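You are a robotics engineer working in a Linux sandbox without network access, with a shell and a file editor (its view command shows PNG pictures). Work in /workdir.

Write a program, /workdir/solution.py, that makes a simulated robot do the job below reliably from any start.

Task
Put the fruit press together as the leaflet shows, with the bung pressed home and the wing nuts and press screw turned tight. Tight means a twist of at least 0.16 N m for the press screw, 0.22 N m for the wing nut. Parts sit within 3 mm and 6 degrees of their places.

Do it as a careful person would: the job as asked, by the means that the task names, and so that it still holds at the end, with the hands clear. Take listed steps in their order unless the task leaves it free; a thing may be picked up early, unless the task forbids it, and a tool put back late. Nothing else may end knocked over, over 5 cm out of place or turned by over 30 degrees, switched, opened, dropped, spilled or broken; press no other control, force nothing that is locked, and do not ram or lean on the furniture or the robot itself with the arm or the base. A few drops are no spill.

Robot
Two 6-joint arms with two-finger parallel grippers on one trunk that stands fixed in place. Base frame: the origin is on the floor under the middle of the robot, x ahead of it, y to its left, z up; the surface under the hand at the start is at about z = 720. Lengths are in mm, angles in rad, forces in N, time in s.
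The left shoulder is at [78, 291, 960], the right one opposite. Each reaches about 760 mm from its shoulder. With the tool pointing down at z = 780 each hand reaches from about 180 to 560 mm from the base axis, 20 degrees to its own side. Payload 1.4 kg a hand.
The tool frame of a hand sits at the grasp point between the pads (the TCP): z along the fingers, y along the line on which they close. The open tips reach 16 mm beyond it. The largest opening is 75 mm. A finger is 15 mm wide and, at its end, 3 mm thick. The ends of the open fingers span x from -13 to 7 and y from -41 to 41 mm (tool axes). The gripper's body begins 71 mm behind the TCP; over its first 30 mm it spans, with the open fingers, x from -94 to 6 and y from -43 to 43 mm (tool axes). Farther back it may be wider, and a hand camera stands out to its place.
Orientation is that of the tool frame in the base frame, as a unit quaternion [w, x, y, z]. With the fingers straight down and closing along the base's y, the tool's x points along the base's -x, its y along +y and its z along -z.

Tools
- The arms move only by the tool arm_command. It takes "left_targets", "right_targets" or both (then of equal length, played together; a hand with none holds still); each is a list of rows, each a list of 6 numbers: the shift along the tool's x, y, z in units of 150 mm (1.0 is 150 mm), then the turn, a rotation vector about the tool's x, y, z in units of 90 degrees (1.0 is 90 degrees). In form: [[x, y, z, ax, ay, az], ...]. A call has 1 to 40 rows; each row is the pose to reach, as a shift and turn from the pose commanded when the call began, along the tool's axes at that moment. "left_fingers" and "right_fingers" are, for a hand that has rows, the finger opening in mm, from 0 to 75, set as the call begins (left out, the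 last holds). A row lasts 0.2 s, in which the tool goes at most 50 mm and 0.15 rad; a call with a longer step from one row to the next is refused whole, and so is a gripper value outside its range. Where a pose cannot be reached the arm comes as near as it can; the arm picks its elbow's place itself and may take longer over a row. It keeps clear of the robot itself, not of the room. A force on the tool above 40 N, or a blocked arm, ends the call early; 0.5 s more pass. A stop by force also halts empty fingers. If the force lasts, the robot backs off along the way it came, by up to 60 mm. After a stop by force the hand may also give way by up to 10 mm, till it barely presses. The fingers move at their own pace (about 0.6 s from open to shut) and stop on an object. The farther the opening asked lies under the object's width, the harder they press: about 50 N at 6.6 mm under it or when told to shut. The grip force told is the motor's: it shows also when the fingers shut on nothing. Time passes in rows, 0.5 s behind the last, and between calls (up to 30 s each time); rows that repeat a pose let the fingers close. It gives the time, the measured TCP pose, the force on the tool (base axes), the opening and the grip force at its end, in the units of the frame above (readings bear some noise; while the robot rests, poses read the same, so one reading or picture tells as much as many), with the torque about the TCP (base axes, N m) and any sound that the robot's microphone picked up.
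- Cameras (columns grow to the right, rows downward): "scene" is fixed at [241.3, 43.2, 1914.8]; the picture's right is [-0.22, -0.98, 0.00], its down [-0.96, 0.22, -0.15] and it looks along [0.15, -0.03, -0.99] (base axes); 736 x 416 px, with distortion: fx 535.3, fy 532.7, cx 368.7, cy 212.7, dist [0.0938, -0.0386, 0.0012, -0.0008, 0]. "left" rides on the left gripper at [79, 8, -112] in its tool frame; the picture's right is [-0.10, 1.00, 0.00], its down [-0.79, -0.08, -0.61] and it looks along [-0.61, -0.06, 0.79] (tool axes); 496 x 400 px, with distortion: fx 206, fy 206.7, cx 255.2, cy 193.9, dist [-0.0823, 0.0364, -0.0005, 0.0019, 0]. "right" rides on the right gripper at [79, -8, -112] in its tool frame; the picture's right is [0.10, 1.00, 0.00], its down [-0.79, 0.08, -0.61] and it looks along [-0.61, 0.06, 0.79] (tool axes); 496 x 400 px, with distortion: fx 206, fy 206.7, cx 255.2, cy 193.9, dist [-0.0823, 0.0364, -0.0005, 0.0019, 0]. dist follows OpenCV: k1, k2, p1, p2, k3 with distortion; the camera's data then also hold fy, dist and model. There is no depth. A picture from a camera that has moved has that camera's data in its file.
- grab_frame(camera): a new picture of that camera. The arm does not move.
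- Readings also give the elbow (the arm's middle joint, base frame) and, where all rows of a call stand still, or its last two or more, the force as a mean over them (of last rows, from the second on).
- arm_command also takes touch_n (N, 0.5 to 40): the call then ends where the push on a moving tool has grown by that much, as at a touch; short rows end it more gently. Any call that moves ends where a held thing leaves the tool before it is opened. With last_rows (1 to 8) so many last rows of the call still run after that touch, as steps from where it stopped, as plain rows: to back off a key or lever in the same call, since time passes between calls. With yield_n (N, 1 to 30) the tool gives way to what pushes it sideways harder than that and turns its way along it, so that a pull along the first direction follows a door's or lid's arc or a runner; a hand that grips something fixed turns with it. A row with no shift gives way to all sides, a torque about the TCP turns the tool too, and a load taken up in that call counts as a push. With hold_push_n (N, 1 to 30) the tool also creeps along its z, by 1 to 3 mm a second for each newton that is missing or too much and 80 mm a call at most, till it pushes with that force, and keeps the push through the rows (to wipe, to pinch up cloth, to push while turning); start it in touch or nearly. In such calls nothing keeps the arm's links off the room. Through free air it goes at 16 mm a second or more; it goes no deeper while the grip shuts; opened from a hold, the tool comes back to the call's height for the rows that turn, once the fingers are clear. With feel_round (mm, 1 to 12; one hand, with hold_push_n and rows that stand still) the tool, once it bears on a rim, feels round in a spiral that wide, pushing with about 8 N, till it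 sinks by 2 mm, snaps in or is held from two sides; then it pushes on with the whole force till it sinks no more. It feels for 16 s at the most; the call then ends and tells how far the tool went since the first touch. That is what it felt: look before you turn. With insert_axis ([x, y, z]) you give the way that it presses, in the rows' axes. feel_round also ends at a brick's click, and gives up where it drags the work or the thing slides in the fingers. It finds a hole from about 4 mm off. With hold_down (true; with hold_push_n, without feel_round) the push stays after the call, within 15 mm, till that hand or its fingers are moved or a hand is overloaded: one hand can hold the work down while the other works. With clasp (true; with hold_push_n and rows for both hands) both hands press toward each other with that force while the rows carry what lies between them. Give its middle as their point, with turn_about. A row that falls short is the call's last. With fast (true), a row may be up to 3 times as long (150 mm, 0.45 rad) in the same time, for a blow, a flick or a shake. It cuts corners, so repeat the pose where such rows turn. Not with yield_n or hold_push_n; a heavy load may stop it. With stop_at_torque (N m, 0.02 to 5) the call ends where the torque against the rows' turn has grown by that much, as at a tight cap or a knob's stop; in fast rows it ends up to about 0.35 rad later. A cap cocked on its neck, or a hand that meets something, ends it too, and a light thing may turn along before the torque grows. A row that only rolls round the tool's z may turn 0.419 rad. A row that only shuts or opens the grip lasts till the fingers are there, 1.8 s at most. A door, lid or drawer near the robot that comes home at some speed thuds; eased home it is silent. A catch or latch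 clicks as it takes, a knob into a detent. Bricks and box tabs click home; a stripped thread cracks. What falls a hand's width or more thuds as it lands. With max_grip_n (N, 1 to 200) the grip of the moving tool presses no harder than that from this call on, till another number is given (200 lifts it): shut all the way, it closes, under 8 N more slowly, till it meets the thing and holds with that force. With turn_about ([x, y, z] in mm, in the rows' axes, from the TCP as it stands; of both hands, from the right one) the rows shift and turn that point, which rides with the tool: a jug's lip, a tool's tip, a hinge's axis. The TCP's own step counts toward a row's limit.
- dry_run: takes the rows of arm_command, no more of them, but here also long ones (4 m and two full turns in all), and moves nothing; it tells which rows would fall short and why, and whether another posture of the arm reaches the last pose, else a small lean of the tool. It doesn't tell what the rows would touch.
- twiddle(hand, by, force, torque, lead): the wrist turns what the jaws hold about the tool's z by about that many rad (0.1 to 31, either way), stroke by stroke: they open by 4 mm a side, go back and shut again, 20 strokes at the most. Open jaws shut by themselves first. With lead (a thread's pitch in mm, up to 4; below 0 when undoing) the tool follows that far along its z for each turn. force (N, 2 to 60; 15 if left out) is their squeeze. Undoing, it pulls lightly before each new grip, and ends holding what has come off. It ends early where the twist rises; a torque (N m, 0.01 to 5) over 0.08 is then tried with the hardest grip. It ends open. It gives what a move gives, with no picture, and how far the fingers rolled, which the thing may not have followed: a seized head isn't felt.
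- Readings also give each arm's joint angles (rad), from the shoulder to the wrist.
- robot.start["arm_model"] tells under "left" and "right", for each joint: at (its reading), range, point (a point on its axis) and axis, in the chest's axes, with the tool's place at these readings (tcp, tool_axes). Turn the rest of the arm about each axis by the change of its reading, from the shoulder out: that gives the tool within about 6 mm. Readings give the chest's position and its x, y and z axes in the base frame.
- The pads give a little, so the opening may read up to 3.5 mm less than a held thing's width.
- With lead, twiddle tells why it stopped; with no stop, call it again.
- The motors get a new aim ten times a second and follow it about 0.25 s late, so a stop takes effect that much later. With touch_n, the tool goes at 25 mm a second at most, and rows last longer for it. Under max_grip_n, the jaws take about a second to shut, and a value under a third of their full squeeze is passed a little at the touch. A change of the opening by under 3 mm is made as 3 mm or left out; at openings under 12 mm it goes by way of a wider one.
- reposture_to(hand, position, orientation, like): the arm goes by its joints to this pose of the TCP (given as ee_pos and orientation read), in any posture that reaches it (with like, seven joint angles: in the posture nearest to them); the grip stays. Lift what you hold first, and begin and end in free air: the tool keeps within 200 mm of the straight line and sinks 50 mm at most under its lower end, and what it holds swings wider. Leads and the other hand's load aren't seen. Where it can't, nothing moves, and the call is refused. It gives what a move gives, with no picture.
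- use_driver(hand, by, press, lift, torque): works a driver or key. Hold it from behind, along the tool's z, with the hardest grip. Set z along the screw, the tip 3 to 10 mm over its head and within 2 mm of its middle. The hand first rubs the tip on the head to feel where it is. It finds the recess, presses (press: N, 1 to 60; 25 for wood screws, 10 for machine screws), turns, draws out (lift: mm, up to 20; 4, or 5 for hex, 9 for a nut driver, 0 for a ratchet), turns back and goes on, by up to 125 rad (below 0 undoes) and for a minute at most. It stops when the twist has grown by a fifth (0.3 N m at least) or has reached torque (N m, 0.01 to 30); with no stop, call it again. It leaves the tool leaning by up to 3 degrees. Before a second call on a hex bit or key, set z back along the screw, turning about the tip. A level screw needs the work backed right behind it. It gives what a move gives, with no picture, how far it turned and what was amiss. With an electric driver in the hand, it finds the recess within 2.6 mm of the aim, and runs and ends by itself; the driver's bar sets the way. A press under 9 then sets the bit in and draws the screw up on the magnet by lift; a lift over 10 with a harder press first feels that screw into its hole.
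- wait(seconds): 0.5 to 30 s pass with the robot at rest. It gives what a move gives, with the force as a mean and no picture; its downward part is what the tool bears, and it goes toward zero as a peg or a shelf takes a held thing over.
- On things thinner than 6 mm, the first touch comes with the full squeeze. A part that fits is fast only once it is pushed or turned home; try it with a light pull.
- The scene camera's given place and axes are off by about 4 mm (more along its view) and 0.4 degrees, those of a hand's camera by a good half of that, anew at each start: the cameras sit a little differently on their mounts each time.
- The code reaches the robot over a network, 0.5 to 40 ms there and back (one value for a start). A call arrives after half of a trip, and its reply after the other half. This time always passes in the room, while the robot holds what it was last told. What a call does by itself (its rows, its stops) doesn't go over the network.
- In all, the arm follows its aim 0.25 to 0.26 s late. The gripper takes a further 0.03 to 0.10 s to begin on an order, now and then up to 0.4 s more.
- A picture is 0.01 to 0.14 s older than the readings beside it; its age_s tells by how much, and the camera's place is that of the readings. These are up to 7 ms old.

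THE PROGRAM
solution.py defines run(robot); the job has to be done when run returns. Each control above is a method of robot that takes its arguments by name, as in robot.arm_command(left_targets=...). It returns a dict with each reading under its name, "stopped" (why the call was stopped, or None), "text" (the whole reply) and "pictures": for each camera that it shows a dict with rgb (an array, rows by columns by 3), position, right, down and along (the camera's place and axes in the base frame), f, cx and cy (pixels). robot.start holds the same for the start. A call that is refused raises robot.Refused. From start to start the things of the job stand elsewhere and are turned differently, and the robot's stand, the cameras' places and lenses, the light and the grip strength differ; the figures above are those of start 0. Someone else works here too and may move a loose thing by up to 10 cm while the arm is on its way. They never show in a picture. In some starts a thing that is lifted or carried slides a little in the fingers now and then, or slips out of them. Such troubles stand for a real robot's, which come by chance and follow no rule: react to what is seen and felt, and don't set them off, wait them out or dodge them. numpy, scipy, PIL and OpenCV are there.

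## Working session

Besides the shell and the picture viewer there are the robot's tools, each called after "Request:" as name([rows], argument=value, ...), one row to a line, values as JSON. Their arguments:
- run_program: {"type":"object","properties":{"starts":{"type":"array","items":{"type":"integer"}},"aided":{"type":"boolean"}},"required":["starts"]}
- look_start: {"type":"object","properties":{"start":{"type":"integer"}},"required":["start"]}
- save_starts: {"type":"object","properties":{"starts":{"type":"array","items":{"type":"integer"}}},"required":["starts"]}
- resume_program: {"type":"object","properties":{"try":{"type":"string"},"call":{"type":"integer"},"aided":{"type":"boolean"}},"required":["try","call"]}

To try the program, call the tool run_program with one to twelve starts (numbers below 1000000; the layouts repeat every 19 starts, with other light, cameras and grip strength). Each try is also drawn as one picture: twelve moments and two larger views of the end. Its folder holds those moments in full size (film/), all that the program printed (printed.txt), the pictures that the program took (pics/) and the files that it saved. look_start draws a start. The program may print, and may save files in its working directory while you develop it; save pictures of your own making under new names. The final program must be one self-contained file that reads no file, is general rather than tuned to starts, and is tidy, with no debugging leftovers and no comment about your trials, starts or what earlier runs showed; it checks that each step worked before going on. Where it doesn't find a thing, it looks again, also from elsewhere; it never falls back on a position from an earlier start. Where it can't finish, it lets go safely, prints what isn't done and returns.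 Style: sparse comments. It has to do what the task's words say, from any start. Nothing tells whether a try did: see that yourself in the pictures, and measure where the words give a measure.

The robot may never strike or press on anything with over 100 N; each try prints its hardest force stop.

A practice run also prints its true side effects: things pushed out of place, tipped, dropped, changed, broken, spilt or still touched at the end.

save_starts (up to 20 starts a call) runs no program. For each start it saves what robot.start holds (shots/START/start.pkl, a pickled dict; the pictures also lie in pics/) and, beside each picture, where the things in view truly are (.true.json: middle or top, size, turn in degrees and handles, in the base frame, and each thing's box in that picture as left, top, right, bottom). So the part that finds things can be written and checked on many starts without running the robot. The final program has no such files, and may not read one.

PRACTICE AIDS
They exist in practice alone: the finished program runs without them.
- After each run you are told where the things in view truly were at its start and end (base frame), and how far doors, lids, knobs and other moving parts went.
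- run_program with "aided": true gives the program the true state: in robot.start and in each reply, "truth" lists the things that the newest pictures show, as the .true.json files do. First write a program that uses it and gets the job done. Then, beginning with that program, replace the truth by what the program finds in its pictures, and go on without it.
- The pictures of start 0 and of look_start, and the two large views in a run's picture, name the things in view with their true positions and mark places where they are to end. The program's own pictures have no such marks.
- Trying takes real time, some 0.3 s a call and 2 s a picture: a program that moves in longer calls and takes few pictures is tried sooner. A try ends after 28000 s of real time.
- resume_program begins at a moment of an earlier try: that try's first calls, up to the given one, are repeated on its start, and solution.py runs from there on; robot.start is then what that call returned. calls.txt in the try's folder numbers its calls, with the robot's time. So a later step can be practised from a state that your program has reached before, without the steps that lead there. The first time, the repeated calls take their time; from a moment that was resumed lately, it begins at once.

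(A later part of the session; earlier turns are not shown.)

```bash
cd /workdir; sed -n 28,210p src/e_vision.py
```

```text
        self.dist = np.array(picture.get("dist", np.zeros(5)), float)
        self.rgb = cv2.GaussianBlur(picture["rgb"].astype(np.float32), (0, 0), 0.6)
        self.root = np.sqrt(self.rgb + 10)
        self.size = np.array(self.rgb.shape[1::-1])
        self.maps = {}

    def camera(self, errors):
        return self.correction @ self.mount.camera(self.q, errors)

    @property
    def eye(self):
        return self.pose[:3, 3]

    def project(self, points):
        local = (points - self.eye) @ self.pose[:3, :3]
        depth = np.maximum(local[..., 2], 1e-3)
        x, y = (np.clip(local[..., i] / depth, -2, 2) for i in (0, 1))
        k1, k2, p1, p2, k3 = self.dist
        r = x * x + y * y
        g = np.maximum(1 + r * (k1 + r * (k2 + r * k3)), 0.7) + 2 * (p1 * y + p2 * x)
        return np.stack([x * g + p2 * r, y * g + p1 * r], -1) * self.focal + self.centre

    def inside(self, uv):
        return ((uv > 3) & (uv < self.size - 4)).all(-1)

    def open_to(self, points):
        """Which points are in the picture and not behind an arm."""
        clear = self.inside(self.project(points))
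        balls = carry(self.pose, self.balls[:, :3]) - self.eye
        clear[clear] = ~pierced(points[clear] - self.eye, balls, self.balls[:, 3]).any(1)
        return clear

    def sample(self, image, uv, method=cv2.INTER_LINEAR):
        uv = uv.astype(np.float32)
        return np.concatenate([cv2.remap(image, uv[i:i + 30000], None, method) for i in range(0, len(uv), 30000)])

    def pixel_size(self, point):
        return np.linalg.norm(point - self.eye) / self.focal[0]

    def table_tone(self):
        table = at_height(grid(np.arange(290, 660, 15), np.arange(-400, 500, 15)), TABLE)
        return np.median(np.log(self.sample(self.rgb, self.project(table[self.open_to(table)])[None])[0] + 8), 0)

    def colour(self, name):
        """How much each pixel looks like the colour, 0 to 1."""
        if "tone" not in self.maps:
            logs = np.log(self.rgb + 8) - self.mount.tone
            self.maps["tone"] = logs @ np.float32([[1 / 3, 1, 0], [1 / 3, -1, 1], [1 / 3, 0, -1]])
        if name not in self.maps:
            middle, width = np.float32(COLOURS[name])
            self.maps[name] = np.exp(-0.25 * (((self.maps["tone"] - middle) / width) ** 2).sum(2) ** 1.5)
        return self.maps[name]

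    def grain(self, blur):
        """The direction of the edge at each pixel, as a vector at twice its angle."""
        if blur not in self.maps:
            gx, gy = (cv2.Sobel(self.root, -1, i, 1 - i) / 8 for i in (1, 0))
            tensor = np.dstack([(gx * gx - gy * gy).sum(2), 2 * (gx * gy).sum(2), (gx * gx + gy * gy).sum(2)])
            tensor /= tensor[..., 2:] + 0.12
            self.maps[blur] = cv2.GaussianBlur(tensor[..., :2], (0, 0), blur)
        return self.maps[blur]

    def normals(self, points, tangents):
        along = unit(self.project(points + 0.5 * tangents) - self.project(points))
        return along[..., ::-1] * [-1, 1]

    def support(self, points, normals, blur):
        """Summed agreement of the picture with each set of edge points."""
        grain = self.sample(self.grain(blur), self.project(points).reshape(-1, points.shape[-2], 2))
        nx, ny = np.moveaxis(normals, -1, 0)
        grain = grain.reshape(points.shape[:-1] + (2,))
        return (grain[..., 0] * (nx * nx - ny * ny) + grain[..., 1] * 2 * nx * ny).sum(-1)

    def match(self, uv, normals, reach):
        """How far along its normal the nearest clear edge lies from each point, and how clear it is."""
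        steps = np.arange(-reach - 1.5, reach + 1.51, 0.5)
        lines = uv[:, None] + normals[:, None] * steps[:, None]
        along = normals[:, None, ::-1] * [1, -1]
        profile = sum(self.sample(self.root, lines + k * along, cv2.INTER_CUBIC) for k in (-1, 0, 1)) / 3
        slope = np.linalg.norm(profile[:, 2:] - profile[:, :-2], axis=2)
        peak = (slope[:, 1:-1] >= slope[:, 2:]) & (slope[:, 1:-1] > slope[:, :-2])
        merit = peak * np.minimum(slope[:, 1:-1], 1.5) * np.exp(-(steps[2:-2] / reach) ** 2)
        i, j = np.arange(len(uv)), merit.argmax(1) + 1
        a, b, c = slope[i, j - 1], slope[i, j], slope[i, j + 1]
        fine = np.clip(0.25 * (a - c) / np.minimum(a - 2 * b + c, -1e-6), -0.5, 0.5)
        return steps[j + 1] + fine, peak.any(1) * np.clip((b - 0.15) / 0.5, 0, 1)


class Room:
    """What stands where, and the fitting of that to pictures."""

    def __init__(self, arms):
        self.arms, self.things = arms, []

    def add(self, part, local=None, holder=None):
        self.things.append(Thing(part, local, holder))
        return self.things[-1]

    def known(self):
        return [thing for thing in self.things if thing.found]

    def hidden(self, eye, points, things):
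        hidden = np.zeros(len(points), bool)
        if things:
            poses = np.array([thing.pose for thing in things])
            middles = carry(poses, [[thing.part.middle] for thing in things])[:, 0]
            near = pierced(points - eye, middles - eye, np.array([thing.part.size for thing in things]))
            for thing, M, rays in zip(things, inv(poses), near.T):
                rays = rays & ~hidden
                if rays.any():
                    hidden[rays] = thing.part.hides(carry(M, eye), carry(M, points[rays]))
        return hidden

    def covered(self, view, points, things=None):
        covered = ~view.open_to(points)
        covered[~covered] = self.hidden(view.eye, points[~covered], self.known() if things is None else things)
        return covered

    def outline(self, view, things):
        """The edge points of things that the view shows, their directions and whose they are."""
        points, tangents, owners = [np.zeros((0, 3))], [np.zeros((0, 3))], [np.zeros(0, int)]
        for k, thing in enumerate(things):
            M = thing.pose
            p, t = thing.part.edges(carry(inv(M), view.eye))
            points.append(carry(M, p))
            tangents.append(t @ M[:3, :3].T)
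            owners.append(np.full(len(p), k))
        points, tangents, owners = np.vstack(points), np.vstack(tangents), np.concatenate(owners)
        shown = ~self.covered(view, points) & (np.abs((unit(points - view.eye) * tangents).sum(1)) < 0.985)
        return points[shown], tangents[shown], owners[shown]

    def family(self, thing):
        return [other for other in self.known() if other.rides(thing)]

    def agreement(self, views, *things):
        """How well the views bear the things out, 0 to 1, and how many edge points they show of them."""
        hits, count = 0.0, 0
        for view in views:
            points, tangents, _ = self.outline(view, things)
            if len(points):
                normals = view.normals(points, tangents)
                gap, weight = view.match(view.project(points), normals, 1.5)
                grain = view.sample(view.grain(0.5), view.project(points)[None])[0]
                lined_up = (grain * np.c_[normals[:, 0] ** 2 - normals[:, 1] ** 2, 2 * normals.prod(1)]).sum(1)
                hits += ((weight > 0.05) * (lined_up > 0.5 * np.linalg.norm(grain, axis=1)) * np.exp(-(gap / 0.9) ** 4)).sum()
                count += len(points)
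        return hits / (count + 3), count

    def hues(self, views, thing, spots, screens):
        """For each spot of the thing that the screens leave in sight, how much it has the thing's colour."""
        values, spots = [], carry(thing.pose, spots)
        for view in views if len(spots) else []:
            shown = spots[~self.covered(view, spots, screens)]
            if len(shown):
                values += list(view.sample(view.colour(thing.part.colour), view.project(shown)[None])[0])
        return np.array(values)

    def tint(self, views, thing):
        values = self.hues(views, thing, thing.part.spots, [other for other in self.known() if other is not thing])
        return values.sum() / (len(values) + 1)

    def shade(self, views, point):
        """How bright a small spot is against the surface round it, as a logarithm."""
        probes, ratios = point + at_height(np.r_[ngon(2, 4), ngon(10, 8)], 0), [0.0]
        for view in views:
            if view.open_to(probes).all():
                light = np.log(view.sample(view.rgb, view.project(probes)[None])[0].mean(1) + 8)
                ratios.append(light[:4].mean() - np.median(light[4:]))
        return np.mean(ratios)

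    def adjust(self, views, movers, marks=(), reaches=(3, 2, 1.5), learn=False):
        """Fits the movers (thing: spread) to the views. With marks, things that stay, it fits the cameras too."""
        things = [t for t in self.known() if t in marks or any(t.rides(mover) for mover in movers)]
        cameras = learn or bool(marks)
        mounts = list(dict.fromkeys(view.mount for view in views)) if cameras else []
        bases = {**movers, **{m: np.linalg.cholesky(m.doubt) for m in mounts},
                 **{view: view.mount.jitter for view in views if cameras}}
        ends = np.cumsum([basis.shape[1] for basis in bases.values()])
        slot = {key: slice(end - basis.shape[1], end) for (key, basis), end in zip(bases.items(), ends)}
        x, first = np.zeros(ends[-1]), {thing: thing.pose for thing in movers}
        links = {view: np.zeros((6, len(x))) for view in views}
        given = {view: view.camera(view.mount.errors) for view in views}
        for view in views if cameras else []:
```

```bash
cd /workdir; cat src/f_plan.py
```

```text
# ---------------------------------------------------------------- planning

# Where on the pads a part is taken (tool x and z), and what that costs.
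BITES = ((-2, 3, 0.0), (0, 8, 0.15), (3, 11.5, 0.5), (0, 11.5, 0.5))
NO_WAY = 1e3
ABOVE_ALL = TABLE + 135
NEAR_EDGE = 300.0
SPARE, PINCH_SPARE = 14.0, 9.0


def fingertips(gap):
    """The corners of the fingers' ends and of the gripper's body, in the tool frame."""
    half = np.asarray(gap, float)[..., None, None] / 2
    corners = np.array([[8, 2, 16], [-5, 2, 16], [-94, 26, -48.0]]) + half * [0, 1, 0]
    return np.concatenate([corners, corners * [1, -1, 1]], -2)


def grasps_of(part, holds, room, arm):
    """All ways to take a part by these holds: tool poses in its frame, widths and costs."""
    poses, widths, costs = [], [], []
    spins = pose(pointing(0, np.arange(-180, 180, 5.0)))
    for (frame, width, cost), flip, (x, z, extra) in itertools.product(holds, (0, 180), BITES):
        ways = frame @ pose(rz(flip)) @ spins @ shift(-x, 0, -z)
        hand = arm.hand_balls(width + 10)
        balls = np.concatenate([carry(ways, hand[:, :3]), np.tile(hand[:, 3:], (len(ways), 1, 1))], -1)
        ways = ways[room.clearance(balls, [Thing(part, np.eye(4))], 3, floor=False) > 2.5]
        poses += list(ways)
        widths += [width] * len(ways)
        costs += [cost + extra] * len(ways)
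    return np.array(poses), np.array(widths), np.array(costs)


def pinches_of(thing):
    """Ways to pinch a slim thing anyhow as it lies, also with the hand leaned sideways."""
    yaw, lean, tilt = grid(np.arange(0, 360, 7.5), (-30, -20, -10, 0, 10, 20, 30), np.arange(-30, 60, 5)).T
    points = (carry(thing.pose, np.r_[thing.part.corners, thing.part.points]) - thing.middle) @ rz(yaw)
    points *= np.abs(points[..., :1]) < 22
    low, high = points.min(1), points.max(1)
    widths, centres = (high - low)[:, 1], thing.middle + (rz(yaw) @ (low + high)[..., None])[..., 0] / 2
    tools = pose(rz(yaw) @ rx(lean) @ pointing(0, tilt), centres) @ shift(-1.5, 0, -11.5)
    lift = thing.corners[:, 2].min() + 2 - carry(tools, fingertips(widths + PINCH_SPARE))[..., 2].min(1)
    tools[:, 2, 3] += np.maximum(lift, 0)
    costs, usable = (widths - widths.min()) / 25 + (lean / 40) ** 2 + np.maximum(lift, 0) / 6, (lift < 7) & (widths < 62)
    return inv(thing.pose) @ tools[usable], widths[usable], costs[usable]


class Stop:
    """A pose in which a part is put down or taken up. It is reached from above, the last way (entry) in touch."""

    def __init__(self, local, on=None, entry=0.0, lands=None, cost=0.0, spare=8.0, peek=None):
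        self.local, self.on, self.entry, self.cost, self.spare = local, on, entry, cost, spare
        self.lands, self.peek = lands, peek

    @property
    def where(self):
        return self.local if self.on is None else self.on.pose @ self.local

    def holds(self, thing):
        """Whether the thing is here already."""
        if not thing.found or self.on is None or thing.holder is not self.on:
            return False
        error = (thing.pose - (self.where if self.lands is None else self.lands))[:3, 3]
        return np.linalg.norm(error[:2]) < 2 and error[2] < 3 and slant(thing.pose) < 5

    @property
    def rise(self):
        return max(self.entry + 24, ABOVE_ALL - self.where[2, 3])


class Planner:
    def __init__(self, room):
        self.room, self.grasps, self.shunned = room, {}, []
        trunk = Part("trunk", None, 0, 0)
        trunk.slab(300, 800, 0, 215, 0, 0, x=12)
        self.fixtures = [Thing(trunk.finish(), on_table(0, 0))]

    def obstacles(self, *apart):
        return [thing for thing in self.room.known() if thing not in apart] + self.fixtures

    def clearance(self, arm, q, gap):
        """How far the arm and its load keep from all things, and from the height to which any loose thing reaches."""
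        balls = arm.balls(q, gap)[..., :-13, :]
        links = arm.link_balls(q)[..., 5:, :]
        if arm.cargo:
            part = arm.cargo.part
            points = carry(arm.tool(q) @ arm.cargo.local, np.r_[part.corners, part.spots])
            balls = np.concatenate([balls, np.concatenate([points, 0 * points[..., :1]], -1)], -2)
        balls = np.concatenate([balls, links], -2)
        above = (balls[..., 2] - balls[..., 3]).min(-1) - ABOVE_ALL + 45
        return np.minimum(self.room.clearance(balls, self.obstacles(arm.cargo), 30.0), above)

    def route(self, arm, goal, gap):
        """Corners of a way in joint space that keeps off everything."""
        start, lift = arm.q, np.array([0, -1, 0, 1, 0, 0.0])
        low, high = arm.chain.limits.T + [[0.08], [-0.08]]
        rooms = self.clearance(arm, np.array([start, goal]), gap)
        ends = arm.chain.fk(np.array([start, goal]))

        def clear(corners, most):
            for a, b in zip([start, *corners], corners):
                path = np.linspace(a, b, int(np.abs(b - a).max() / 0.05) + 3)
                apart = np.linalg.norm(arm.chain.fk(path)[:, None, :2, 3] - ends[:, :2, 3], axis=-1)
                need = np.minimum((rooms - 2 + 0.15 * apart).min(1), most)
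                if (self.clearance(arm, path, gap) < need).any():
                    return False
            return True

        def length(corners):
            return np.linalg.norm(np.diff([start, *corners], axis=0) * [3, 3, 2, 1, 1, 0.7], axis=1).sum()

        def climbs(q):
            straight = arm.chain.ik(pose(p=np.outer([40, 80, 120], UP)) @ arm.chain.fk(q))
            steps = [[]] + [list(straight[:k + 1]) for k in np.flatnonzero(arm.margin(straight) > 0.03)]
            return steps + [way + [np.clip([q, *way][-1] + by * lift, low, high)] for way in steps[:3] for by in (0.12, 0.3)]

        rng, ups, downs = np.random.default_rng(0), climbs(start), [way[::-1] + [goal] for way in climbs(goal)]
        ways = sorted((up + down for up in ups for down in downs), key=length)
        middles = np.clip((start + goal) / 2 + 0.35 * lift + rng.normal(0, [0.25, 0.25, 0.3, 0.4, 0.3, 0.5], (120, 6)), low, high)
        ways += sorted((ups[rng.integers(len(ups))] + [q] + downs[rng.integers(len(downs))]
                        for q in middles[middles[:, 2] > 0.5]), key=length)
        for most, corners in itertools.product((22, 10), ways):
            if clear(corners, most):
                return corners
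        raise Failed("no free way for the arm")

    def way_out(self, thing):
        """The least shift along the table after which the thing can be lifted past what overhangs it."""
        points, others = carry(thing.pose, thing.part.points), self.obstacles(thing)
        if thing.holder is None:
            for distance in (0, 8, 16, 24, 32, 40):
                shifts = at_height(ngon(distance, 12), 0)
                lifts = (points + shifts[:, None])[:, None] + np.outer(np.arange(3, 45, 8), UP)[:, None]
                rooms = [self.room.room_at(lift.reshape(-1, 3), others) for lift in lifts[:12 if distance else 1]]
                if max(rooms) > (3 if distance else 0):
                    return shifts[np.argmax(rooms)]
        return np.zeros(3)

    def roomier(self, thing):
        """A place close by with more room, to which the thing can be slid."""
        points, others = carry(thing.pose, thing.part.points), self.obstacles(thing)
        least, options = min(self.room.room_at(points, others) - 1, 3), []
        for direction in at_height(ngon(1, 12), 0):
            for distance in range(5, 41, 5):
                room = self.room.room_at(points + distance * direction, others)
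                if room < least or thing.middle[0] + distance * direction[0] < NEAR_EDGE:
                    break
                options.append((min(room, 25) - 0.1 * distance, distance * direction))
        return [Stop(pose(p=way) @ thing.pose) for _, way in sorted(options, key=lambda option: -option[0])[:2]]

    def free_places(self, thing, lie, step=45, keep_off=()):
        """For each turn of the thing, lying so, its poses on the open table that suit the one arm, the other and both."""
        spots = at_height(grid(np.arange(NEAR_EDGE + 20, 520, 20), np.arange(-330, 471, 20)), TABLE + 20)
        reaches = np.array([np.abs(np.linalg.norm((spots - arm.chain.shoulder)[:, :2], axis=1) - 340) for arm in self.room.arms])
        lie = pose(p=-np.r_[carry(lie, thing.part.middle)[:2], carry(lie, thing.part.corners)[:, 2].min()]) @ lie
        bulk = thing.part.middle + grid(*(span(half, 30) for half in thing.part.halves))
        footprint, places = np.unique((carry(lie, bulk) * [1, 1, 0]).round(), axis=0), []
        for yaw in range(0, 360, step):
            points = spots[:, None] + footprint @ rz(yaw).T
            rooms = self.room.clearance(np.dstack([points, 0 * points[..., 0]]), self.obstacles(thing), 95, floor=False)
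            usable = (rooms > 25) & (points[..., 0].min(1) > NEAR_EDGE)
            for point in keep_off:
                usable &= np.linalg.norm((points - point)[..., :2], axis=2).min(1) > 170
            best = {np.argmax(np.where(usable, rooms - 0.3 * reach, -NO_WAY)) for reach in (*reaches, reaches.max(0))}
            places += [on_table(*spots[k, :2], yaw) @ lie for k in best if usable[k]]
        return places

    def set_downs(self, thing, keep_off=()):
        return [Stop(place) for place in self.free_places(thing, thing.resting, 45, keep_off)]

    def lay_downs(self, thing):
        return [Stop(place, spare=12) for place in self.free_places(thing, thing.part.rests[-1][0], 30)]

    def reach_cost(self, arm, tools, rise):
        cost = 0.0
        for height in (0, rise):
            margin = arm.margin(arm.solve(shift(z=height) @ tools, exact=False))
            cost = np.maximum(cost, np.where(margin < 0.07, NO_WAY, 4 * np.maximum(0.35 - margin, 0) ** 2 / 0.35))
        return cost

    def crowd_cost(self, arm, tools, gaps, stop, apart, least=0.8):
        """What the nearness of other things costs on the way straight up from these tool poses, and for the view."""
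        cost = np.zeros(len(tools))
        for height in np.r_[0, np.arange(12, stop.rise + 20, 25).clip(None, stop.rise)]:
            open_ = np.flatnonzero(cost < NO_WAY)
            if len(open_):
                lifted = shift(z=height) @ tools[open_]
                balls = arm.balls(arm.solve(lifted, exact=False), gaps[open_], lifted)
                room = self.room.clearance(np.delete(balls, np.s_[-13:-8], 1), self.obstacles(*apart), 20, floor=False)
                floor = (balls[..., 2] - balls[..., 3]).min(1) - TABLE
                price = 1.5 * (1 - room / 20) ** 3 + np.maximum(1 - floor / 4, 0)
                cost[open_] = np.maximum(cost[open_], np.where((room < least) | (floor < 2 * least - 1.6), NO_WAY, price))
        ahead = carry(shift(z=25) @ tools @ arm.lens, [[0, 0, 30]])
        view = self.room.clearance(np.dstack([ahead, 0 * ahead[..., 0]]), self.obstacles(*apart), 45, floor=False)
        return cost + 1.5 * (1 - view / 45)

    def plan(self, thing, goals, middles=(), taste=None, rough=False):
        """The first carry of the cheapest chain of carries: its cost, arm, grasp, width and where it ends."""
        part, arms, pinched = thing.part, self.room.arms, rough and thing.part.slim
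        if (part, rough) not in self.grasps:
            self.grasps[part, rough] = grasps_of(part, part.holds + part.pinches * rough, self.room, arms[0])
        poses, widths, costs = pinches_of(thing) if pinched else self.grasps[part, rough]
        holder = thing.holder if thing.holder in arms else None
        if holder:
            poses, widths, costs = np.r_[poses, [inv(thing.local)]], np.r_[widths, holder.gap + 2], np.r_[costs, 0]
        n = len(poses)
        stops = [Stop(thing.pose, spare=PINCH_SPARE if pinched else SPARE), *middles, *goals]
        ends = np.arange(len(stops)) > len(middles)
        puts = [stop.where for stop in stops]
        takes = [where if stop.lands is None else stop.lands for stop, where in zip(stops, puts)]
        edge = np.array([[8, 0, 16, 1], [-5, 0, 16, 1], [-94, 0, -48, 1], [100, 0, -125, 1.0]]).T

        def first_guess(where, stop):
            tools = where @ poses
            above = (tools[:, 2] @ edge).min(1) > TABLE - 0.5
            cost = np.full((len(arms), n), NO_WAY)
            for row, arm in zip(cost, arms):
                row[above] = self.reach_cost(arm, tools[above], stop.rise)
                for tool in [tool for user, tool in self.shunned if user is arm]:
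                    near = np.linalg.norm(tools[:, :3, 3] - tool[:3, 3], axis=1) < 20
                    row += 0.7 * near * ((tools[:, :3, :3] * tool[:3, :3]).sum((1, 2)) > 2.9)
            return cost.ravel()

        table = np.full((2, len(stops), len(arms) * n), NO_WAY)
        for i, stop in enumerate(stops):
            if i:
                table[1, i] = first_guess(puts[i], stop) + stop.cost
            if i and not ends[i]:
                table[0, i] = table[1, i] - stop.cost if stop.lands is None else first_guess(takes[i], stop)
            elif i and taste:
                table[1, i] += np.concatenate([taste(arm, puts[i] @ poses) for arm in arms])
        if not holder:
            table[0, 0] = first_guess(takes[0], stops[0])
        checked = table >= NO_WAY
        if holder:
            table[0, 1:, n - 1::n] = NO_WAY
            table[0, 0, arms.index(holder) * n + n - 1] = 0
        holding = np.tile(costs, len(arms)) + 2.0
        for _ in range(400):
            reached, chains = np.where(np.arange(len(stops)), NO_WAY, 0.0), []
            for _ in range(3 if middles else 1):
                lifted = reached[:, None] + table[0]
                held = lifted.min(0) + holding
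                total = held + table[1]
                reached = total.min(1)
                chains.append((np.where(ends, reached, 2 * NO_WAY), total, lifted))
            last = int(np.argmin([chain[0].min() for chain in chains]))
            cost, i = chains[last][0].min(), chains[last][0].argmin()
            if cost >= NO_WAY:
                return None
            sure = True
            for _, total, lifted in chains[last::-1]:
                g, end = total[i].argmin(), i
                i = lifted[:, g].argmin()
                merit = lifted[i] + holding + table[1, end]
                for side, row in ((0, i), (1, end)):
                    if not checked[side, row, g]:
                        sure = False
                        batch = np.argsort(np.where(checked[side, row], 2 * NO_WAY, merit))[:120]
                        batch = batch[~checked[side, row, batch] & (merit[batch] < NO_WAY)]
                        checked[side, row, batch] = True
                        for k, arm in enumerate(arms):
                            own = batch[batch // n == k]
                            tools = (takes, puts)[side][row] @ poses[own % n]
                            gaps = widths[own % n] + (stops[row].spare if side else stops[0].spare)
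                            table[side, row, own] += self.crowd_cost(arm, tools, gaps, stops[row], [thing])
            if sure:
                dbg("plan", thing.part.name, float(cost), "carries", last + 1, arms[g // n], "tilts", tilt_of(takes[0] @ poses[g % n]), tilt_of(puts[end] @ poses[g % n]), "width", widths[g % n], "to", puts[end])
                return cost, arms[g // n], poses[g % n], widths[g % n], stops[end]
        return None
```

```bash
cd /workdir; cat src/g_job.py
```

```text
# ---------------------------------------------------------------- looking and moving

# Tool place, heading and tilt of the left hand's first looks; the right hand's are their mirror image.
SURVEY = (((340, 400, 1000), 0, 0), ((470, 330, 1010), -25, 22), ((340, 150, 1000), 20, 0),
          ((420, 60, 1010), -15, 28), ((330, 60, 990), -75, 5))
PARK = ((230, 520, 1010), 10, 5)


class Hands:
    def __init__(self, robot):
        self.robot = robot
        self.left, self.right = self.arms = [Arm(robot, side) for side in ("left", "right")]
        self.left.other, self.right.other = self.right, self.left
        self.scene = Mount(robot.start["pictures"]["scene"])
        self.room = room = Room(self.arms)
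        self.planner, self.trying, self.waiting = Planner(room), None, []
        self.base, self.rack, self.cage, self.beam, self.ram, self.strainer, self.block, self.bung, self.leaflet = (
            room.add(make()) for make in
            (make_base, make_rack, make_cage, make_beam, make_ram, make_strainer, make_block, make_bung, make_leaflet))
        stave, nut = make_stave(), make_nut()
        self.staves = [room.add(stave, pocket, self.rack) for pocket in POCKETS]
        self.nuts = [room.add(nut), room.add(nut)]
        self.screw = room.add(make_screw(), pose(rz(90), (0, 0, 4)), self.block)

    def view(self, picture, arm=None):
        mount = arm or self.scene
        q = arm and arm.chain.ik(camera_pose(picture) @ inv(arm.lens)) - TRAIL * arm.slack
        balls = np.vstack([other.balls(other.q, other.gap) for other in self.arms])
        eye = arm.pose @ arm.lens @ nudge(arm.errors[11:]) if arm else mount.camera(q, mount.errors)
        balls = np.c_[carry(inv(eye), balls[:, :3]), balls[:, 3] + (1.5 if arm else 8)]
        return View(picture, mount, q, balls[np.linalg.norm(balls[:, :3], axis=1) > balls[:, 3] + 25])

    def snap(self, arm=None):
        name = arm.side if arm else "scene"
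        return self.view(self.robot.grab_frame(camera=name)["pictures"][name], arm)

    def look(self, arm, at=None):
        """A picture by the hand's camera. Laid over the press and the thing, it corrects the hand's place."""
        room, view = self.room, self.snap(arm)
        if at is None:
            return view
        given, place, before, results = view.pose, at.local, at.pose, []
        seated = at.rides(self.base)
        loose = spread(0.7, 0.7, 0.2, az=0.6) if seated else spread(2, 2, 0.2, az=150 / at.part.size)
        movers = {} if at is self.base else {at: loose}
        press = room.family(self.base)
        shown = list(dict.fromkeys(press + room.family(at)))
        for coarse in (False, True):
            view.pose, at.local = given, place
            if coarse and seated:
                room.swivel(view, shown, 1.5)
            elif coarse:
                room.choose([view], at, pose(p=grid(span(5, 1), span(5, 1), span(2, 1))) @ before, 1.0)
                level = shift(z=before[2, 3] - at.pose[2, 3])
                view.pose = level @ view.pose
                at.put(level @ at.pose, at.holder)
            room.adjust([view], movers, press, reaches=(3.5, 2.5, 1.5))
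            results.append((np.prod(room.agreement([view], *shown)), view.pose, at.local))
        _, view.pose, at.local = max(results, key=lambda result: result[0])
        if seated:
            view.pose, at.local = before @ inv(at.pose) @ view.pose, place
        arm.correction = view.pose @ inv(given) @ arm.correction
        dbg("  camera", (arm.pose - inv(arm.correction) @ arm.pose)[:3, 3], np.degrees(angle_axis(arm.correction[:3, :3])), results[0][0], results[1][0], movers and at)
        return view

    def posture(self, arm, place, yaw, tilt):
        return arm.chain.ik(pose(pointing(arm.sign * yaw, tilt), np.multiply(place, [1, arm.sign, 1])))

    def park(self, arm):
        q = self.posture(arm, *PARK)
        if np.abs(arm.q - q).max() > 0.1:
            arm.sweep(self.planner.route(arm, q, arm.gap))

    def travel(self, arm, q, fingers=None):
        if arm.margin(q) < -0.05:
            raise Failed("the place is out of reach")
        self.park(arm.other)
        arm.correction = np.eye(4)
        arm.sweep(self.planner.route(arm, q, max(arm.gap, fingers or 0)), fingers=fingers, rest=2)

    def tour(self, arm, lean):
        """Pictures of the whole table by the hand's camera."""
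        shots = []
        for place, yaw, tilt in SURVEY:
            arm.sweep([self.posture(arm, place, yaw + lean, tilt + abs(lean) / 2)], fingers=75, rest=2)
            shots.append(self.snap(arm))
        arm.tone = np.median([view.table_tone() for view in shots], 0) - 0.1
        arm.sweep([self.posture(arm, (380, 300, 1030), 0, 15), self.posture(arm, *PARK)])
        return shots

    def survey(self):
        """Finds all things, and with them the errors of the arms and cameras."""
        room = self.room
        views = [self.view(self.robot.start["pictures"]["scene"])]
        for arm in self.arms:
            arm.sweep([self.posture(arm, *PARK)])
        views.append(self.snap())
        self.scene.tone = views[-1].table_tone()
        large = [self.base, self.rack, self.cage, self.beam, self.ram, self.strainer, self.block]
        for lean in (0, 20, -20):
            shots = {arm: self.tour(arm, lean) for arm in self.arms}
            for least in (0.42, 0.42, 0.36, 0.3):
                for thing in large:
                    if not thing.found:
                        room.search(views, thing, least=least)
                for arm in self.arms:
                    views += self.align(arm, shots[arm], views, [thing for thing in large if thing.found])
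                if all(thing.found for thing in large) and (least < 0.4 or not any(shots.values())):
                    break
            if self.base.found and all(arm.aligned for arm in self.arms):
                break
        else:
            raise Failed("the press was not found")
        x, y, yaw = grid(span(7, 1.2), span(7, 1.2), span(3, 1)).T
        room.choose(views, self.base, self.base.pose @ pose(rz(yaw), np.c_[x, y, 0 * x]), 1.0)
        self.find_leaflet(views)
        for thing in large:
            if thing is not self.base and not (thing.found and room.search(views, thing, around(thing.middle, 75))):
                room.search(views, thing)
        room.adjust(views, {thing: spread(5, 5, 0.3, az=2) for thing in large if thing.found}, reaches=(4, 3, 3, 2, 2, 1.5), learn=True)
        sides = [self.base.pose @ pose(rz(yaw)) for yaw in (0, 180)]
        self.base.put(min(sides, key=lambda M: room.shade(views, carry(M, [DRAIN, 0, FLOOR - 2]))))
        for thing in (*self.nuts, self.bung):
            room.search(views, thing, least=0.33)
        dbg("SURVEY", self)
        with contextlib.suppress(Failed):
            self.find(views)

    def find_leaflet(self, views):
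        middle = self.base.pose[:2, 3] + [190, 150]
        self.leaflet.put(on_table(*middle))
        for half, step, blur in (((130, 260, 18), (14, 14, 4.5), 3.0), ((14, 14, 4), (3, 3, 1), 1.0)):
            x, y, yaw = grid(*map(span, half, step)).T
            poses = self.leaflet.pose @ pose(rz(yaw), np.c_[x, y, 0 * x])
            self.room.choose(self.room.best_views(views, carry(self.leaflet.pose, [50, 0, 110]), 20, 2) + views[1:2],
                             self.leaflet, poses, blur)
        self.room.adjust(views, {self.leaflet: spread(5, 5, az=2)})
        dbg("leaflet", self.leaflet, self.room.agreement(views, self.leaflet))

    def align(self, arm, shots, views, things):
        """Takes from shots those that can be laid over the things, and returns them."""
        room, good, merits = self.room, [], {}
        marks = [member for thing in things for member in room.family(thing)]
        for view in sorted(shots, key=lambda view: -len(room.outline(view, marks)[0])):
            guide = good or [other for other in views if other.mount is arm]
            errors, doubt = arm.errors, arm.doubt
            if guide:
                room.adjust(guide, {}, marks, reaches=(1.5,), learn=True)
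            view.pose = arm.camera(view.q, arm.errors)
            arm.errors, arm.doubt = errors, doubt
            room.swivel(view, marks, 3.5 if guide else 8.0)
            room.adjust([view], {}, marks, reaches=(5, 4, 3, 2))
            fits, counts = np.transpose([room.agreement([view], thing) for thing in things])
            merits[view] = fits @ counts / (counts.sum() + 30)
            dbg("  align", arm.side, merits[view], fits, counts)
            good = [other for other in merits if merits[other] > max(0.42, 0.8 * max(merits.values()))]
        shots[:] = [view for view in shots if view not in good]
        arm.aligned |= bool(good)
        if arm.aligned:
            room.adjust(views + good, {thing: spread(5, 5, 0.3, az=2) for thing in things}, marks)
        return good

    def vantage(self, point, distances, apart_from=None):
        """Takes a hand to where its camera sees the point well, and returns that arm."""
        options, probes = [], point + np.r_[at_height(ngon(12, 5), 3), [6 * UP]]
        things = [thing for thing in self.room.known() if np.linalg.norm(thing.middle - point) > 5]
        yaw, tilt, distance = grid(np.arange(-160, 161, 20), np.arange(-45, 46, 10), distances).T
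        for arm in self.arms:
            tools = pose(pointing(yaw, tilt), point) @ pose(p=-arm.lens[:3, 3] - np.outer(distance, [-0.25, 0, 0.97]))
            stack = arm.solve(tools, exact=False)
            cost = distance / 60 + np.abs(tilt + 10) / 30 + 0.2 * np.abs(stack - arm.q).sum(1)
            usable = arm.margin(stack) > 0.22
            options += [(price, arm, q, eye) for price, q, eye in zip(cost[usable], stack[usable], carry(tools[usable], [arm.lens[:3, 3]])[:, 0])]
        options = [(price + 1.5 * self.room.hidden(eye, probes, things).sum(), arm, q) for price, arm, q, eye in options
                   if apart_from is None or np.linalg.norm(eye - apart_from) > 80]
        for price, arm, q in sorted(options, key=lambda option: option[0]):
            if price < 11 and self.planner.clearance(arm, q, arm.gap) > 20:
                self.travel(arm, q)
                return arm
        return None

    def lost(self):
        """The things without a place that have not been looked for since."""
        return [thing for thing in self.room.things if thing.local is None and not thing.sought]

    def need(self, thing):
        if not thing.found:
            raise Failed(f"the {thing.part.name} was not found")

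    def find(self, earlier=()):
        """Looks for the things without a place, from one side after another."""
        refuted = []
        for view in self.lookouts(earlier) if self.lost() else ():
            for thing in self.lost():
                if self.discover(view, thing, refuted):
                    place = thing.middle
                    dbg("FIND?", thing)
                    if not self.confirm(view, thing):
                        refuted.append(place)
                        thing.local = thing.holder = None
                dbg("FIND", thing)
            dbg_view(self.room, view)
            if not self.lost():
                return
        for thing in self.lost():
            thing.sought = True

    def discover(self, view, thing, refuted):
        """Looks for a thing in a picture: in its last seat, close by, anywhere on the table, and on other things."""
        room = self.room
        if thing.last_seen is None:
            return room.search([view], thing, WORK_AREA, TABLE, 0.45, refuted)
        local, holder = thing.last_place
        if isinstance(holder, Thing) and holder.found:
            thing.local, thing.holder = local, holder
            doubted = any(np.linalg.norm(thing.middle - place) < 5 for place in refuted)
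            if thing.part.pitch:
                room.choose([view], thing, thing.pose @ pose(rz(np.arange(0, 180, 5))), 1.0)
            room.adjust([view], {thing: spread(2, 2, 1, az=2)})
            if not doubted and room.evidence(view, thing, 0) > 0.55:
                return True
        thing.local = thing.holder = None
        if any(room.search([view], thing, area, TABLE, least, refuted)
               for area, least in ((around(thing.last_seen, 140), 0.36), (WORK_AREA, 0.45))):
            return True
        ledges = [(self.base, FLOOR, 85), (self.rack, 29, 85), (self.beam, 15.5, 115)]
        for ledge, height, half in ledges[:3 if thing.part.small else int(thing.part.size < 55)]:
            if ledge.found and ledge is not thing:
                level = ledge.pose[2, 3] + height
                if room.search([view], thing, around(ledge.middle, half), level, 0.45, refuted):
                    if room.room_at(np.r_[thing.middle[:2], level - 3], [ledge]) < 0:
                        return True
                    thing.local = None
        return False

    def confirm(self, view, thing):
        """Takes a second, closer look at a thing that was found."""
        arm = self.vantage(thing.middle, np.array([140, 190, 250]) + thing.part.size, view.eye)
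        if arm is None:
            return thing.middle[0] > WORK_AREA[0]
        view = self.look(arm, thing.holder)
        dbg_view(self.room, view)
        if thing.holder:
            return self.room.evidence(view, thing) > 0.4
        return self.room.reconsider(view, thing, 0.33)

    def lookouts(self, earlier):
        """Pictures from where the hands are, from above, and then of what is still unseen of the table."""
        room, (x0, x1, y0, y1) = self.room, WORK_AREA
        cells = at_height(grid(np.arange(x0 + 40, x1, 15), np.arange(y0 + 30, y1, 15)), TABLE + 10)
        cells[np.linalg.norm((cells - self.base.middle)[:, :2], axis=1) < 90, 2] += FLOOR
        cells = cells[room.clearance(np.c_[cells, 0 * cells[:, 0]][:, None], room.known(), floor=False) > 6]
        wanted = np.ones(len(cells))
        for thing in self.lost():
            if thing.last_seen is not None:
                wanted += 30 * np.exp(-(np.linalg.norm((cells - thing.last_seen)[:, :2], axis=1) / 130) ** 4)
        near = np.linalg.norm(cells[:, None] - cells, axis=2) < 60

        def seen(view):
            wanted[(np.linalg.norm(cells - view.eye, axis=1) < 480) & ~room.covered(view, cells)] *= 0.25
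            return view

        for view in earlier:
            seen(view)
        for arm in [] if earlier else sorted(self.arms, key=lambda arm: arm.pose[2, 3]) + [None]:
            yield self.look(arm)
        for _ in range(16):
            centre = np.argmax(wanted * (near @ wanted))
            wanted[centre] = 0
            arm = self.vantage(cells[centre], (200, 260, 330))
            if arm:
                yield seen(self.look(arm))
            else:
                wanted[near[centre]] *= 0.5
```

```bash
cd /workdir; cat src/h_carry.py
```

```text
# ---------------------------------------------------------------- taking and putting

HOVER, SHUT = 8.0, 1.5
TIP = np.array([2.5, 0, 11.0])


class Carrier(Hands):
    def spot(self, arm, thing):
        """Looks at a thing that is to be taken, and at its neighbours."""
        room, root = self.room, thing.holder or thing
        view = self.look(arm, root)
        if thing.holder:
            room.adjust([view], {thing: spread(0.7, 0.7, 0.5, 1.5, 1.5, 2)}, reaches=(2, 1.5))
        elif len(thing.part.rests) > 1 and thing.part.small:
            room.reconsider(view, thing, 0.25)
        elif thing.part.alike:
            room.refine([view], thing)
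        fit, count = room.agreement([view], thing)
        dbg("  spot", thing, fit, count, room.tint([view], thing))
        dbg_view(room, view)
        place = thing.middle
        for other in room.known():
            if other.holder is None and other not in (self.base, self.leaflet):
                if np.linalg.norm(other.middle - place) < 130 + other.part.size and room.absent(view, other):
                    dbg("  absent", other)
                    other.lose()
        if thing.found and count > 20 and fit < 0.25:
            thing.lose()
        if self.lost():
            raise Failed(f"the {self.lost()[0].part.name} is not where it was")

    def clear_above(self, thing, tool, gap):
        """By how much the tool must rise to have its fingers just above the thing."""
        return float(np.clip(thing.corners[:, 2].max() + 10 - carry(tool, fingertips(gap))[:, 2].min(), 10, 45))

    def grip(self, arm, thing, grasp, width, pinch=False):
        """Goes down on the thing and shuts the fingers; a pinch is gentle, and of any width."""
        rise, opening = Stop(thing.pose).rise, width + (PINCH_SPARE if pinch else SPARE)
        self.trying = arm, thing.pose @ grasp
        self.travel(arm, arm.solve(shift(z=rise) @ thing.pose @ grasp), opening)
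        close = self.clear_above(thing, thing.pose @ grasp, opening)
        for height in (close, 0):
            planned = thing.pose @ grasp
            self.spot(arm, thing)
            goal = thing.pose @ grasp
            cramped = self.planner.crowd_cost(arm, goal[None], np.array([opening]), Stop(thing.pose), [thing], -0.7)
            if cramped[0] >= NO_WAY or np.abs(displacement(planned, goal) * np.repeat([1, 40], 3)).max() > 10:
                self.trying = None
                raise Failed(f"the {thing.part.name} lies otherwise")
            if not height:
                arm.settle(shift(z=close) @ goal, 1.2, TIP)
            arm.line(shift(z=height) @ goal, 20 if height else 8, free=bool(height))
        arm.settle(goal, 1.0, TIP, 2, free=False)
        dbg("  at grasp", arm.miss(goal))
        low = carry(goal, fingertips(opening))[:, 2].min() - thing.corners[:, 2].min()
        if thing.part.slim and low < 5:
            arm.follow(arm.solve(pose(p=np.outer([0.5, 1], -(low + 2) * UP)) @ goal), (TIP, -1.0 * UP), False)
            dbg("  on table", arm.miss(goal), low)
            arm.fingers(0, max_grip_n=12 if pinch else 200)
        error = offset(inv(arm.pose) @ goal) * [1, 0, 1, 0, 1, 0]
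        arm.relax(0, max_grip_n=12 if pinch else 200)
        dbg("  gap", arm.gap, width, arm.miss(goal))
        if arm.gap < SHUT or not pinch and not -5 < arm.gap - width < 2.5:
            arm.fingers(opening)
            raise Failed(f"the {thing.part.name} was missed")
        thing.hand_to(arm, nudge(error) @ inv(grasp))
        arm.cargo, arm.held_gap, arm.held_at = thing, arm.gap, arm.pose

    def take(self, arm, thing, grasp, width, pinch=False):
        aside, rise = self.planner.way_out(thing), Stop(thing.pose).rise
        self.grip(arm, thing, grasp, width, pinch)
        if aside.any():
            dbg("  aside", aside)
            arm.line(pose(p=aside) @ arm.pose, 8, free=False)
        arm.line(shift(z=rise) @ arm.pose, 15, free=False)

    def make_way(self, thing, plan, goal):
        """Sets aside a loose part without which the plan can be made. Tells whether there was one."""
        places = {other: other.local for other in self.room.known()
                  if other.holder is None and other.part.holds and other is not thing and other not in self.waiting}
        for other in places:
            other.local = None
        if plan():
            for other in sorted(places, key=lambda other: -other.part.size):
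                other.local = places[other]
                other.local = other.local if plan() else None
        blockers = [other for other in places if other.local is None] if plan() else []
        for other in places:
            other.local = places[other]
        if blockers:
            dbg("MAKE WAY", blockers[0])
            self.waiting.append(thing)
            self.place(blockers[0], self.planner.set_downs(blockers[0], [thing.middle, goal.where[:3, 3]]))
            self.waiting.pop()
        return bool(blockers)

    def shove(self, thing):
        """Takes a thing that can't be taken properly by any hold to a better place."""
        slim = thing.part.slim
        stops = self.planner.set_downs(thing) if slim else self.planner.roomier(thing)
        plan = stops and self.planner.plan(thing, stops, rough=True)
        if not plan:
            if stops and self.make_way(thing, lambda: self.planner.plan(thing, stops, rough=True), stops[0]):
                return
            raise Failed(f"no way to take the {thing.part.name}")
        _, arm, grasp, width, stop = plan
        if slim:
            self.take(arm, thing, grasp, width, pinch=True)
        else:
            self.grip(arm, thing, grasp, width)
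        self.put_down(arm, stop, slim)
        self.find()

    def put_down(self, arm, stop, lifted=True):
        """Sets down what the hand holds, however it sits in the fingers. It has to be looked for afterwards."""
        thing, goal = arm.cargo, stop.where @ inv(arm.cargo.local)
        if lifted:
            self.travel(arm, arm.solve(shift(z=stop.rise) @ goal))
        arm.line(goal, 10, free=False)
        self.release(arm, stop)
        thing.lose()

    def put_aside(self, arm):
        """Sets down what the hand holds, in the open if it can, else where it was taken."""
        thing = arm.cargo
        taken = arm.held_at @ thing.local
        plan = self.planner.plan(thing, [Stop(place) for place in self.planner.free_places(thing, taken)])
        self.put_down(arm, plan[-1] if plan else Stop(taken))

    def inspect(self, arm, view):
        """Fits the held thing to the view. It may have slid in the fingers."""
        room, thing = self.room, arm.cargo
        before, results = thing.local, []
        drop, swing = grid(np.arange(-3, 14, 1.0), span(30, 1.5)).T
        down = unit(-arm.pose[2, :3] * [1, 0, 1])
        for slides in (None, pose(ry(swing), np.outer(drop, down))):
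            thing.local = before
            if slides is not None:
                room.choose([view], thing, arm.pose @ slides @ before, 1.0)
            room.adjust([view], {thing: spread_about(arm.pose, thing.pose, x=1.2, y=1, z=1.2, ax=1, ay=4, az=1)})
            results.append((*room.agreement([view], thing), thing.local))
        fit, count, thing.local = results[int(results[1][0] > 1.15 * results[0][0] + 3 / (results[0][1] + 1))]
        dbg("  in hand", offset(thing.local @ inv(before)) * np.repeat([1, 57.3], 3), results[0][0], results[1][0], count)
        dbg_view(room, view)

    def sight(self, arm, stop):
        """Looks at the held thing and its place together; gives the tool's pose that puts it there."""
        self.inspect(arm, self.look(arm, stop.on))
        return stop.where @ inv(arm.cargo.local)

    def approach(self, arm, stop):
        """Brings the held thing to just above the place where it enters."""
        top, above = shift(z=stop.rise) @ stop.where @ inv(arm.cargo.local), shift(z=stop.entry + HOVER)
        self.trying = arm, stop.where @ inv(arm.cargo.local)
        self.travel(arm, arm.solve(top if stop.peek is None else pose(p=stop.peek) @ top))
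        goal = self.sight(arm, stop)
        if stop.peek is not None:
            arm.line(shift(z=stop.rise) @ goal, 12)
        arm.line(above @ goal, 12)
        for _ in range(3 if stop.on else 0):
            goal = self.sight(arm, stop)
            if arm.miss(above @ goal, arm.foot)[2] > HOVER - 2:
                arm.line(shift(z=HOVER + 4) @ arm.pose, 8, free=False)
            dbg("  off", arm.miss(above @ goal, arm.foot))
            near = np.linalg.norm(arm.miss(goal, arm.foot)[:2]) < 4
            arm.settle(above @ goal, 0.7, arm.foot)
            if near:
                break
        dbg("  settled", arm.miss(above @ goal, arm.foot))
        return goal

    def wiggle(self, arm, goal, radius, push=2.0):
        """Takes the foot of the held thing round a circle, bearing down lightly."""
        turns = np.linspace(0, 2 * np.pi, 9)[:-1]
        circle = radius * np.c_[np.cos(turns), np.sin(turns), 0 * turns]
        arm.follow(arm.solve(pose(p=np.r_[circle, 0.6 * circle, [[0, 0, 0]]]) @ goal), (arm.foot, -push * UP), False)

    def lower(self, arm, goal, entry):
        """Lowers the held thing into its place, feeling round where it catches."""
        radii, drift = [1.2, 2, 2, 3, 3, 4, 2.5, 1.5], np.zeros(3)
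        left = -arm.miss(goal, arm.foot)[2]
        if not entry:
            return arm.line(shift(z=-1.5) @ goal, 5, free=False)
        while left > 2.5:
            if np.linalg.norm(arm.miss(goal, arm.foot)[:2]) > 7:
                raise Failed(f"the {arm.cargo.part.name} went astray")
            height = max(left - (HOVER + 10 if left > entry else 20), -2)
            arm.line(pose(p=drift + height * UP) @ goal, 5 if left > entry else 8, free=False)
            left = -arm.miss(goal, arm.foot)[2]
            dbg("  lower", height, arm.miss(goal, arm.foot), arm.force)
            caught = left
            while left > max(height, 0) + 3.2 and left > caught - 4:
                if not radii:
                    raise Failed(f"the {arm.cargo.part.name} doesn't go in")
                if left > entry - 4:
                    drift[:2] = np.clip(drift + 0.6 * arm.miss(goal, arm.foot), -6, 6)[:2]
                self.wiggle(arm, pose(p=drift + max(left - 4, -2) * UP) @ goal, radii.pop(0))
                left = -arm.miss(goal, arm.foot)[2]
                dbg("  wiggle", arm.miss(goal, arm.foot), arm.force)
            if height < 0 and left < 3.2:
                return
            drift[:] = 0

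    def back_out(self, arm, thing):
        """Draws the open fingers out from under the thing, if they are there."""
        hand, back = arm.balls(arm.q, arm.gap)[:-13], -unit(arm.pose[:3, 2] * [1, 1, 0])
        lifts = np.outer(np.arange(0, 40, 3), [0, 0, 1, 0])[:, None]
        for distance in range(0, 60, 3):
            room = self.room.clearance(hand + lifts + np.r_[distance * back, 0], [thing], floor=False).min()
            if room > (7 if distance else -2.5):
                break
        if distance:
            dbg("  back out", distance)
            arm.line(pose(p=distance * back) @ arm.pose, 6, free=False)

    def release(self, arm, stop, sure=False):
        """Lets go and, unless sure of it, looks whether the thing sits in its seat."""
        thing = arm.cargo
        arm.relax()
        arm.cargo, aside = None, (thing.pose - stop.where)[:3, 3] * [1, 1, 0] * (stop.on is None)
        thing.put(pose(p=aside) @ (stop.where if stop.lands is None else stop.lands), stop.on)
        arm.fingers(arm.gap + stop.spare + 1.5)
        self.back_out(arm, thing)
        top = shift(z=stop.rise) @ arm.pose
        arm.line(shift(z=self.clear_above(thing, arm.pose, arm.gap) + 8) @ arm.pose, 8, free=False)
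        if stop.on and not sure:
            self.check(self.look(arm, stop.on), thing, stop.entry)
        arm.line(top, 20, free=False)

    def empty_hands(self, keep=None):
        """Puts back what the hands hold, but for the thing to keep."""
        for arm in self.arms:
            if arm.cargo not in (None, keep):
                self.put_aside(arm)
                self.find()

    def bring(self, thing, goals, middles=(), taste=None):
        """Carries the thing to just above one of the goals, if need be putting it down to take it anew."""
        self.empty_hands(thing)
        for _ in range(7):
            self.need(thing)
            plan = self.planner.plan(thing, goals, middles, taste)
            if plan is None:
                if thing.holder in self.arms:
                    self.empty_hands()
                elif not self.make_way(thing, lambda: self.planner.plan(thing, goals, middles, taste), goals[0]):
                    self.shove(thing)
                continue
            _, arm, grasp, width, stop = plan
            if arm.cargo is None:
                self.take(arm, thing, grasp, width)
            goal = self.approach(arm, stop)
            if stop in goals:
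                return arm, stop, goal
            self.lower(arm, goal, stop.entry)
            self.release(arm, stop)
        raise Failed(f"the {thing.part.name} can't be taken the right way")

    def place(self, thing, goals, middles=(), taste=None):
        if any(goal.holds(thing) for goal in goals):
            return
        arm, stop, goal = self.bring(thing, goals, middles, taste)
        self.lower(arm, goal, stop.entry)
        self.release(arm, stop)

    def check(self, view, thing, entry):
        """Makes sure that a thing sits in its place, and not above or beside it."""
        room, seat, results = self.room, thing.pose, []
        for shifts in ([[0, 0, 0]], np.outer(np.arange(5, entry + 12, 1.5), UP)):
            room.choose([view], thing, pose(p=shifts) @ seat, 1.0)
            room.adjust([view], {thing: spread(0.7, 0.7, 1.5, 1.5, 1.5, 1)})
            results.append((*room.agreement([view], thing), room.evidence(view, thing), thing.pose))
            dbg("PLACED", thing, offset(inv(seat) @ thing.pose) * np.repeat([1, 57.3], 3), *room.agreement([view], thing))
            thing.put(seat, thing.holder)
        dbg_view(room, view)
        _, _, evidence, where = results[int(results[1][0] > 1.15 * results[0][0] + 3 / (results[0][1] + 1))]
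        if evidence < 0.4:
            thing.lose()
            raise Failed(f"the {thing.part.name} is not in its place")
        if where[2, 3] > seat[2, 3] + 4:
            thing.put(where, thing.holder)
            raise Failed(f"the {thing.part.name} is not seated")

    def withdraw(self):
        """After a mishap: takes the hands straight up, and puts back what has turned in the fingers."""
        for arm in self.arms:
            low = carry(arm.pose, fingertips(arm.gap))[:, 2].min()
            if arm.cargo and arm.gap < SHUT:
                arm.cargo.lose()
                arm.cargo = None
            if not arm.cargo and arm.gap > SHUT and arm.squeeze > 5:
                arm.relax(arm.gap + 12)
            if arm.cargo:
                low = min(low, arm.cargo.corners[:, 2].min())
            if low < ABOVE_ALL - 10:
                arm.line(shift(z=ABOVE_ALL - low) @ arm.pose, 15, free=False)
            if arm.cargo and abs(arm.gap - arm.held_gap) > 4:
                self.put_aside(arm)

    def attempt(self, step, *details):
        """Does a step; after a mishap, again and by preference in another way."""
        self.planner.shunned = []
        for tries_left in range(9, -1, -1):
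            try:
                self.trying, self.waiting = None, []
                self.withdraw()
                self.find()
                return step(*details)
            except Failed as why:
                dbg("FAILED", why)
                self.planner.shunned += [self.trying] if self.trying else []
                for thing in self.room.things:
                    thing.sought = False
                if not tries_left:
                    raise
```

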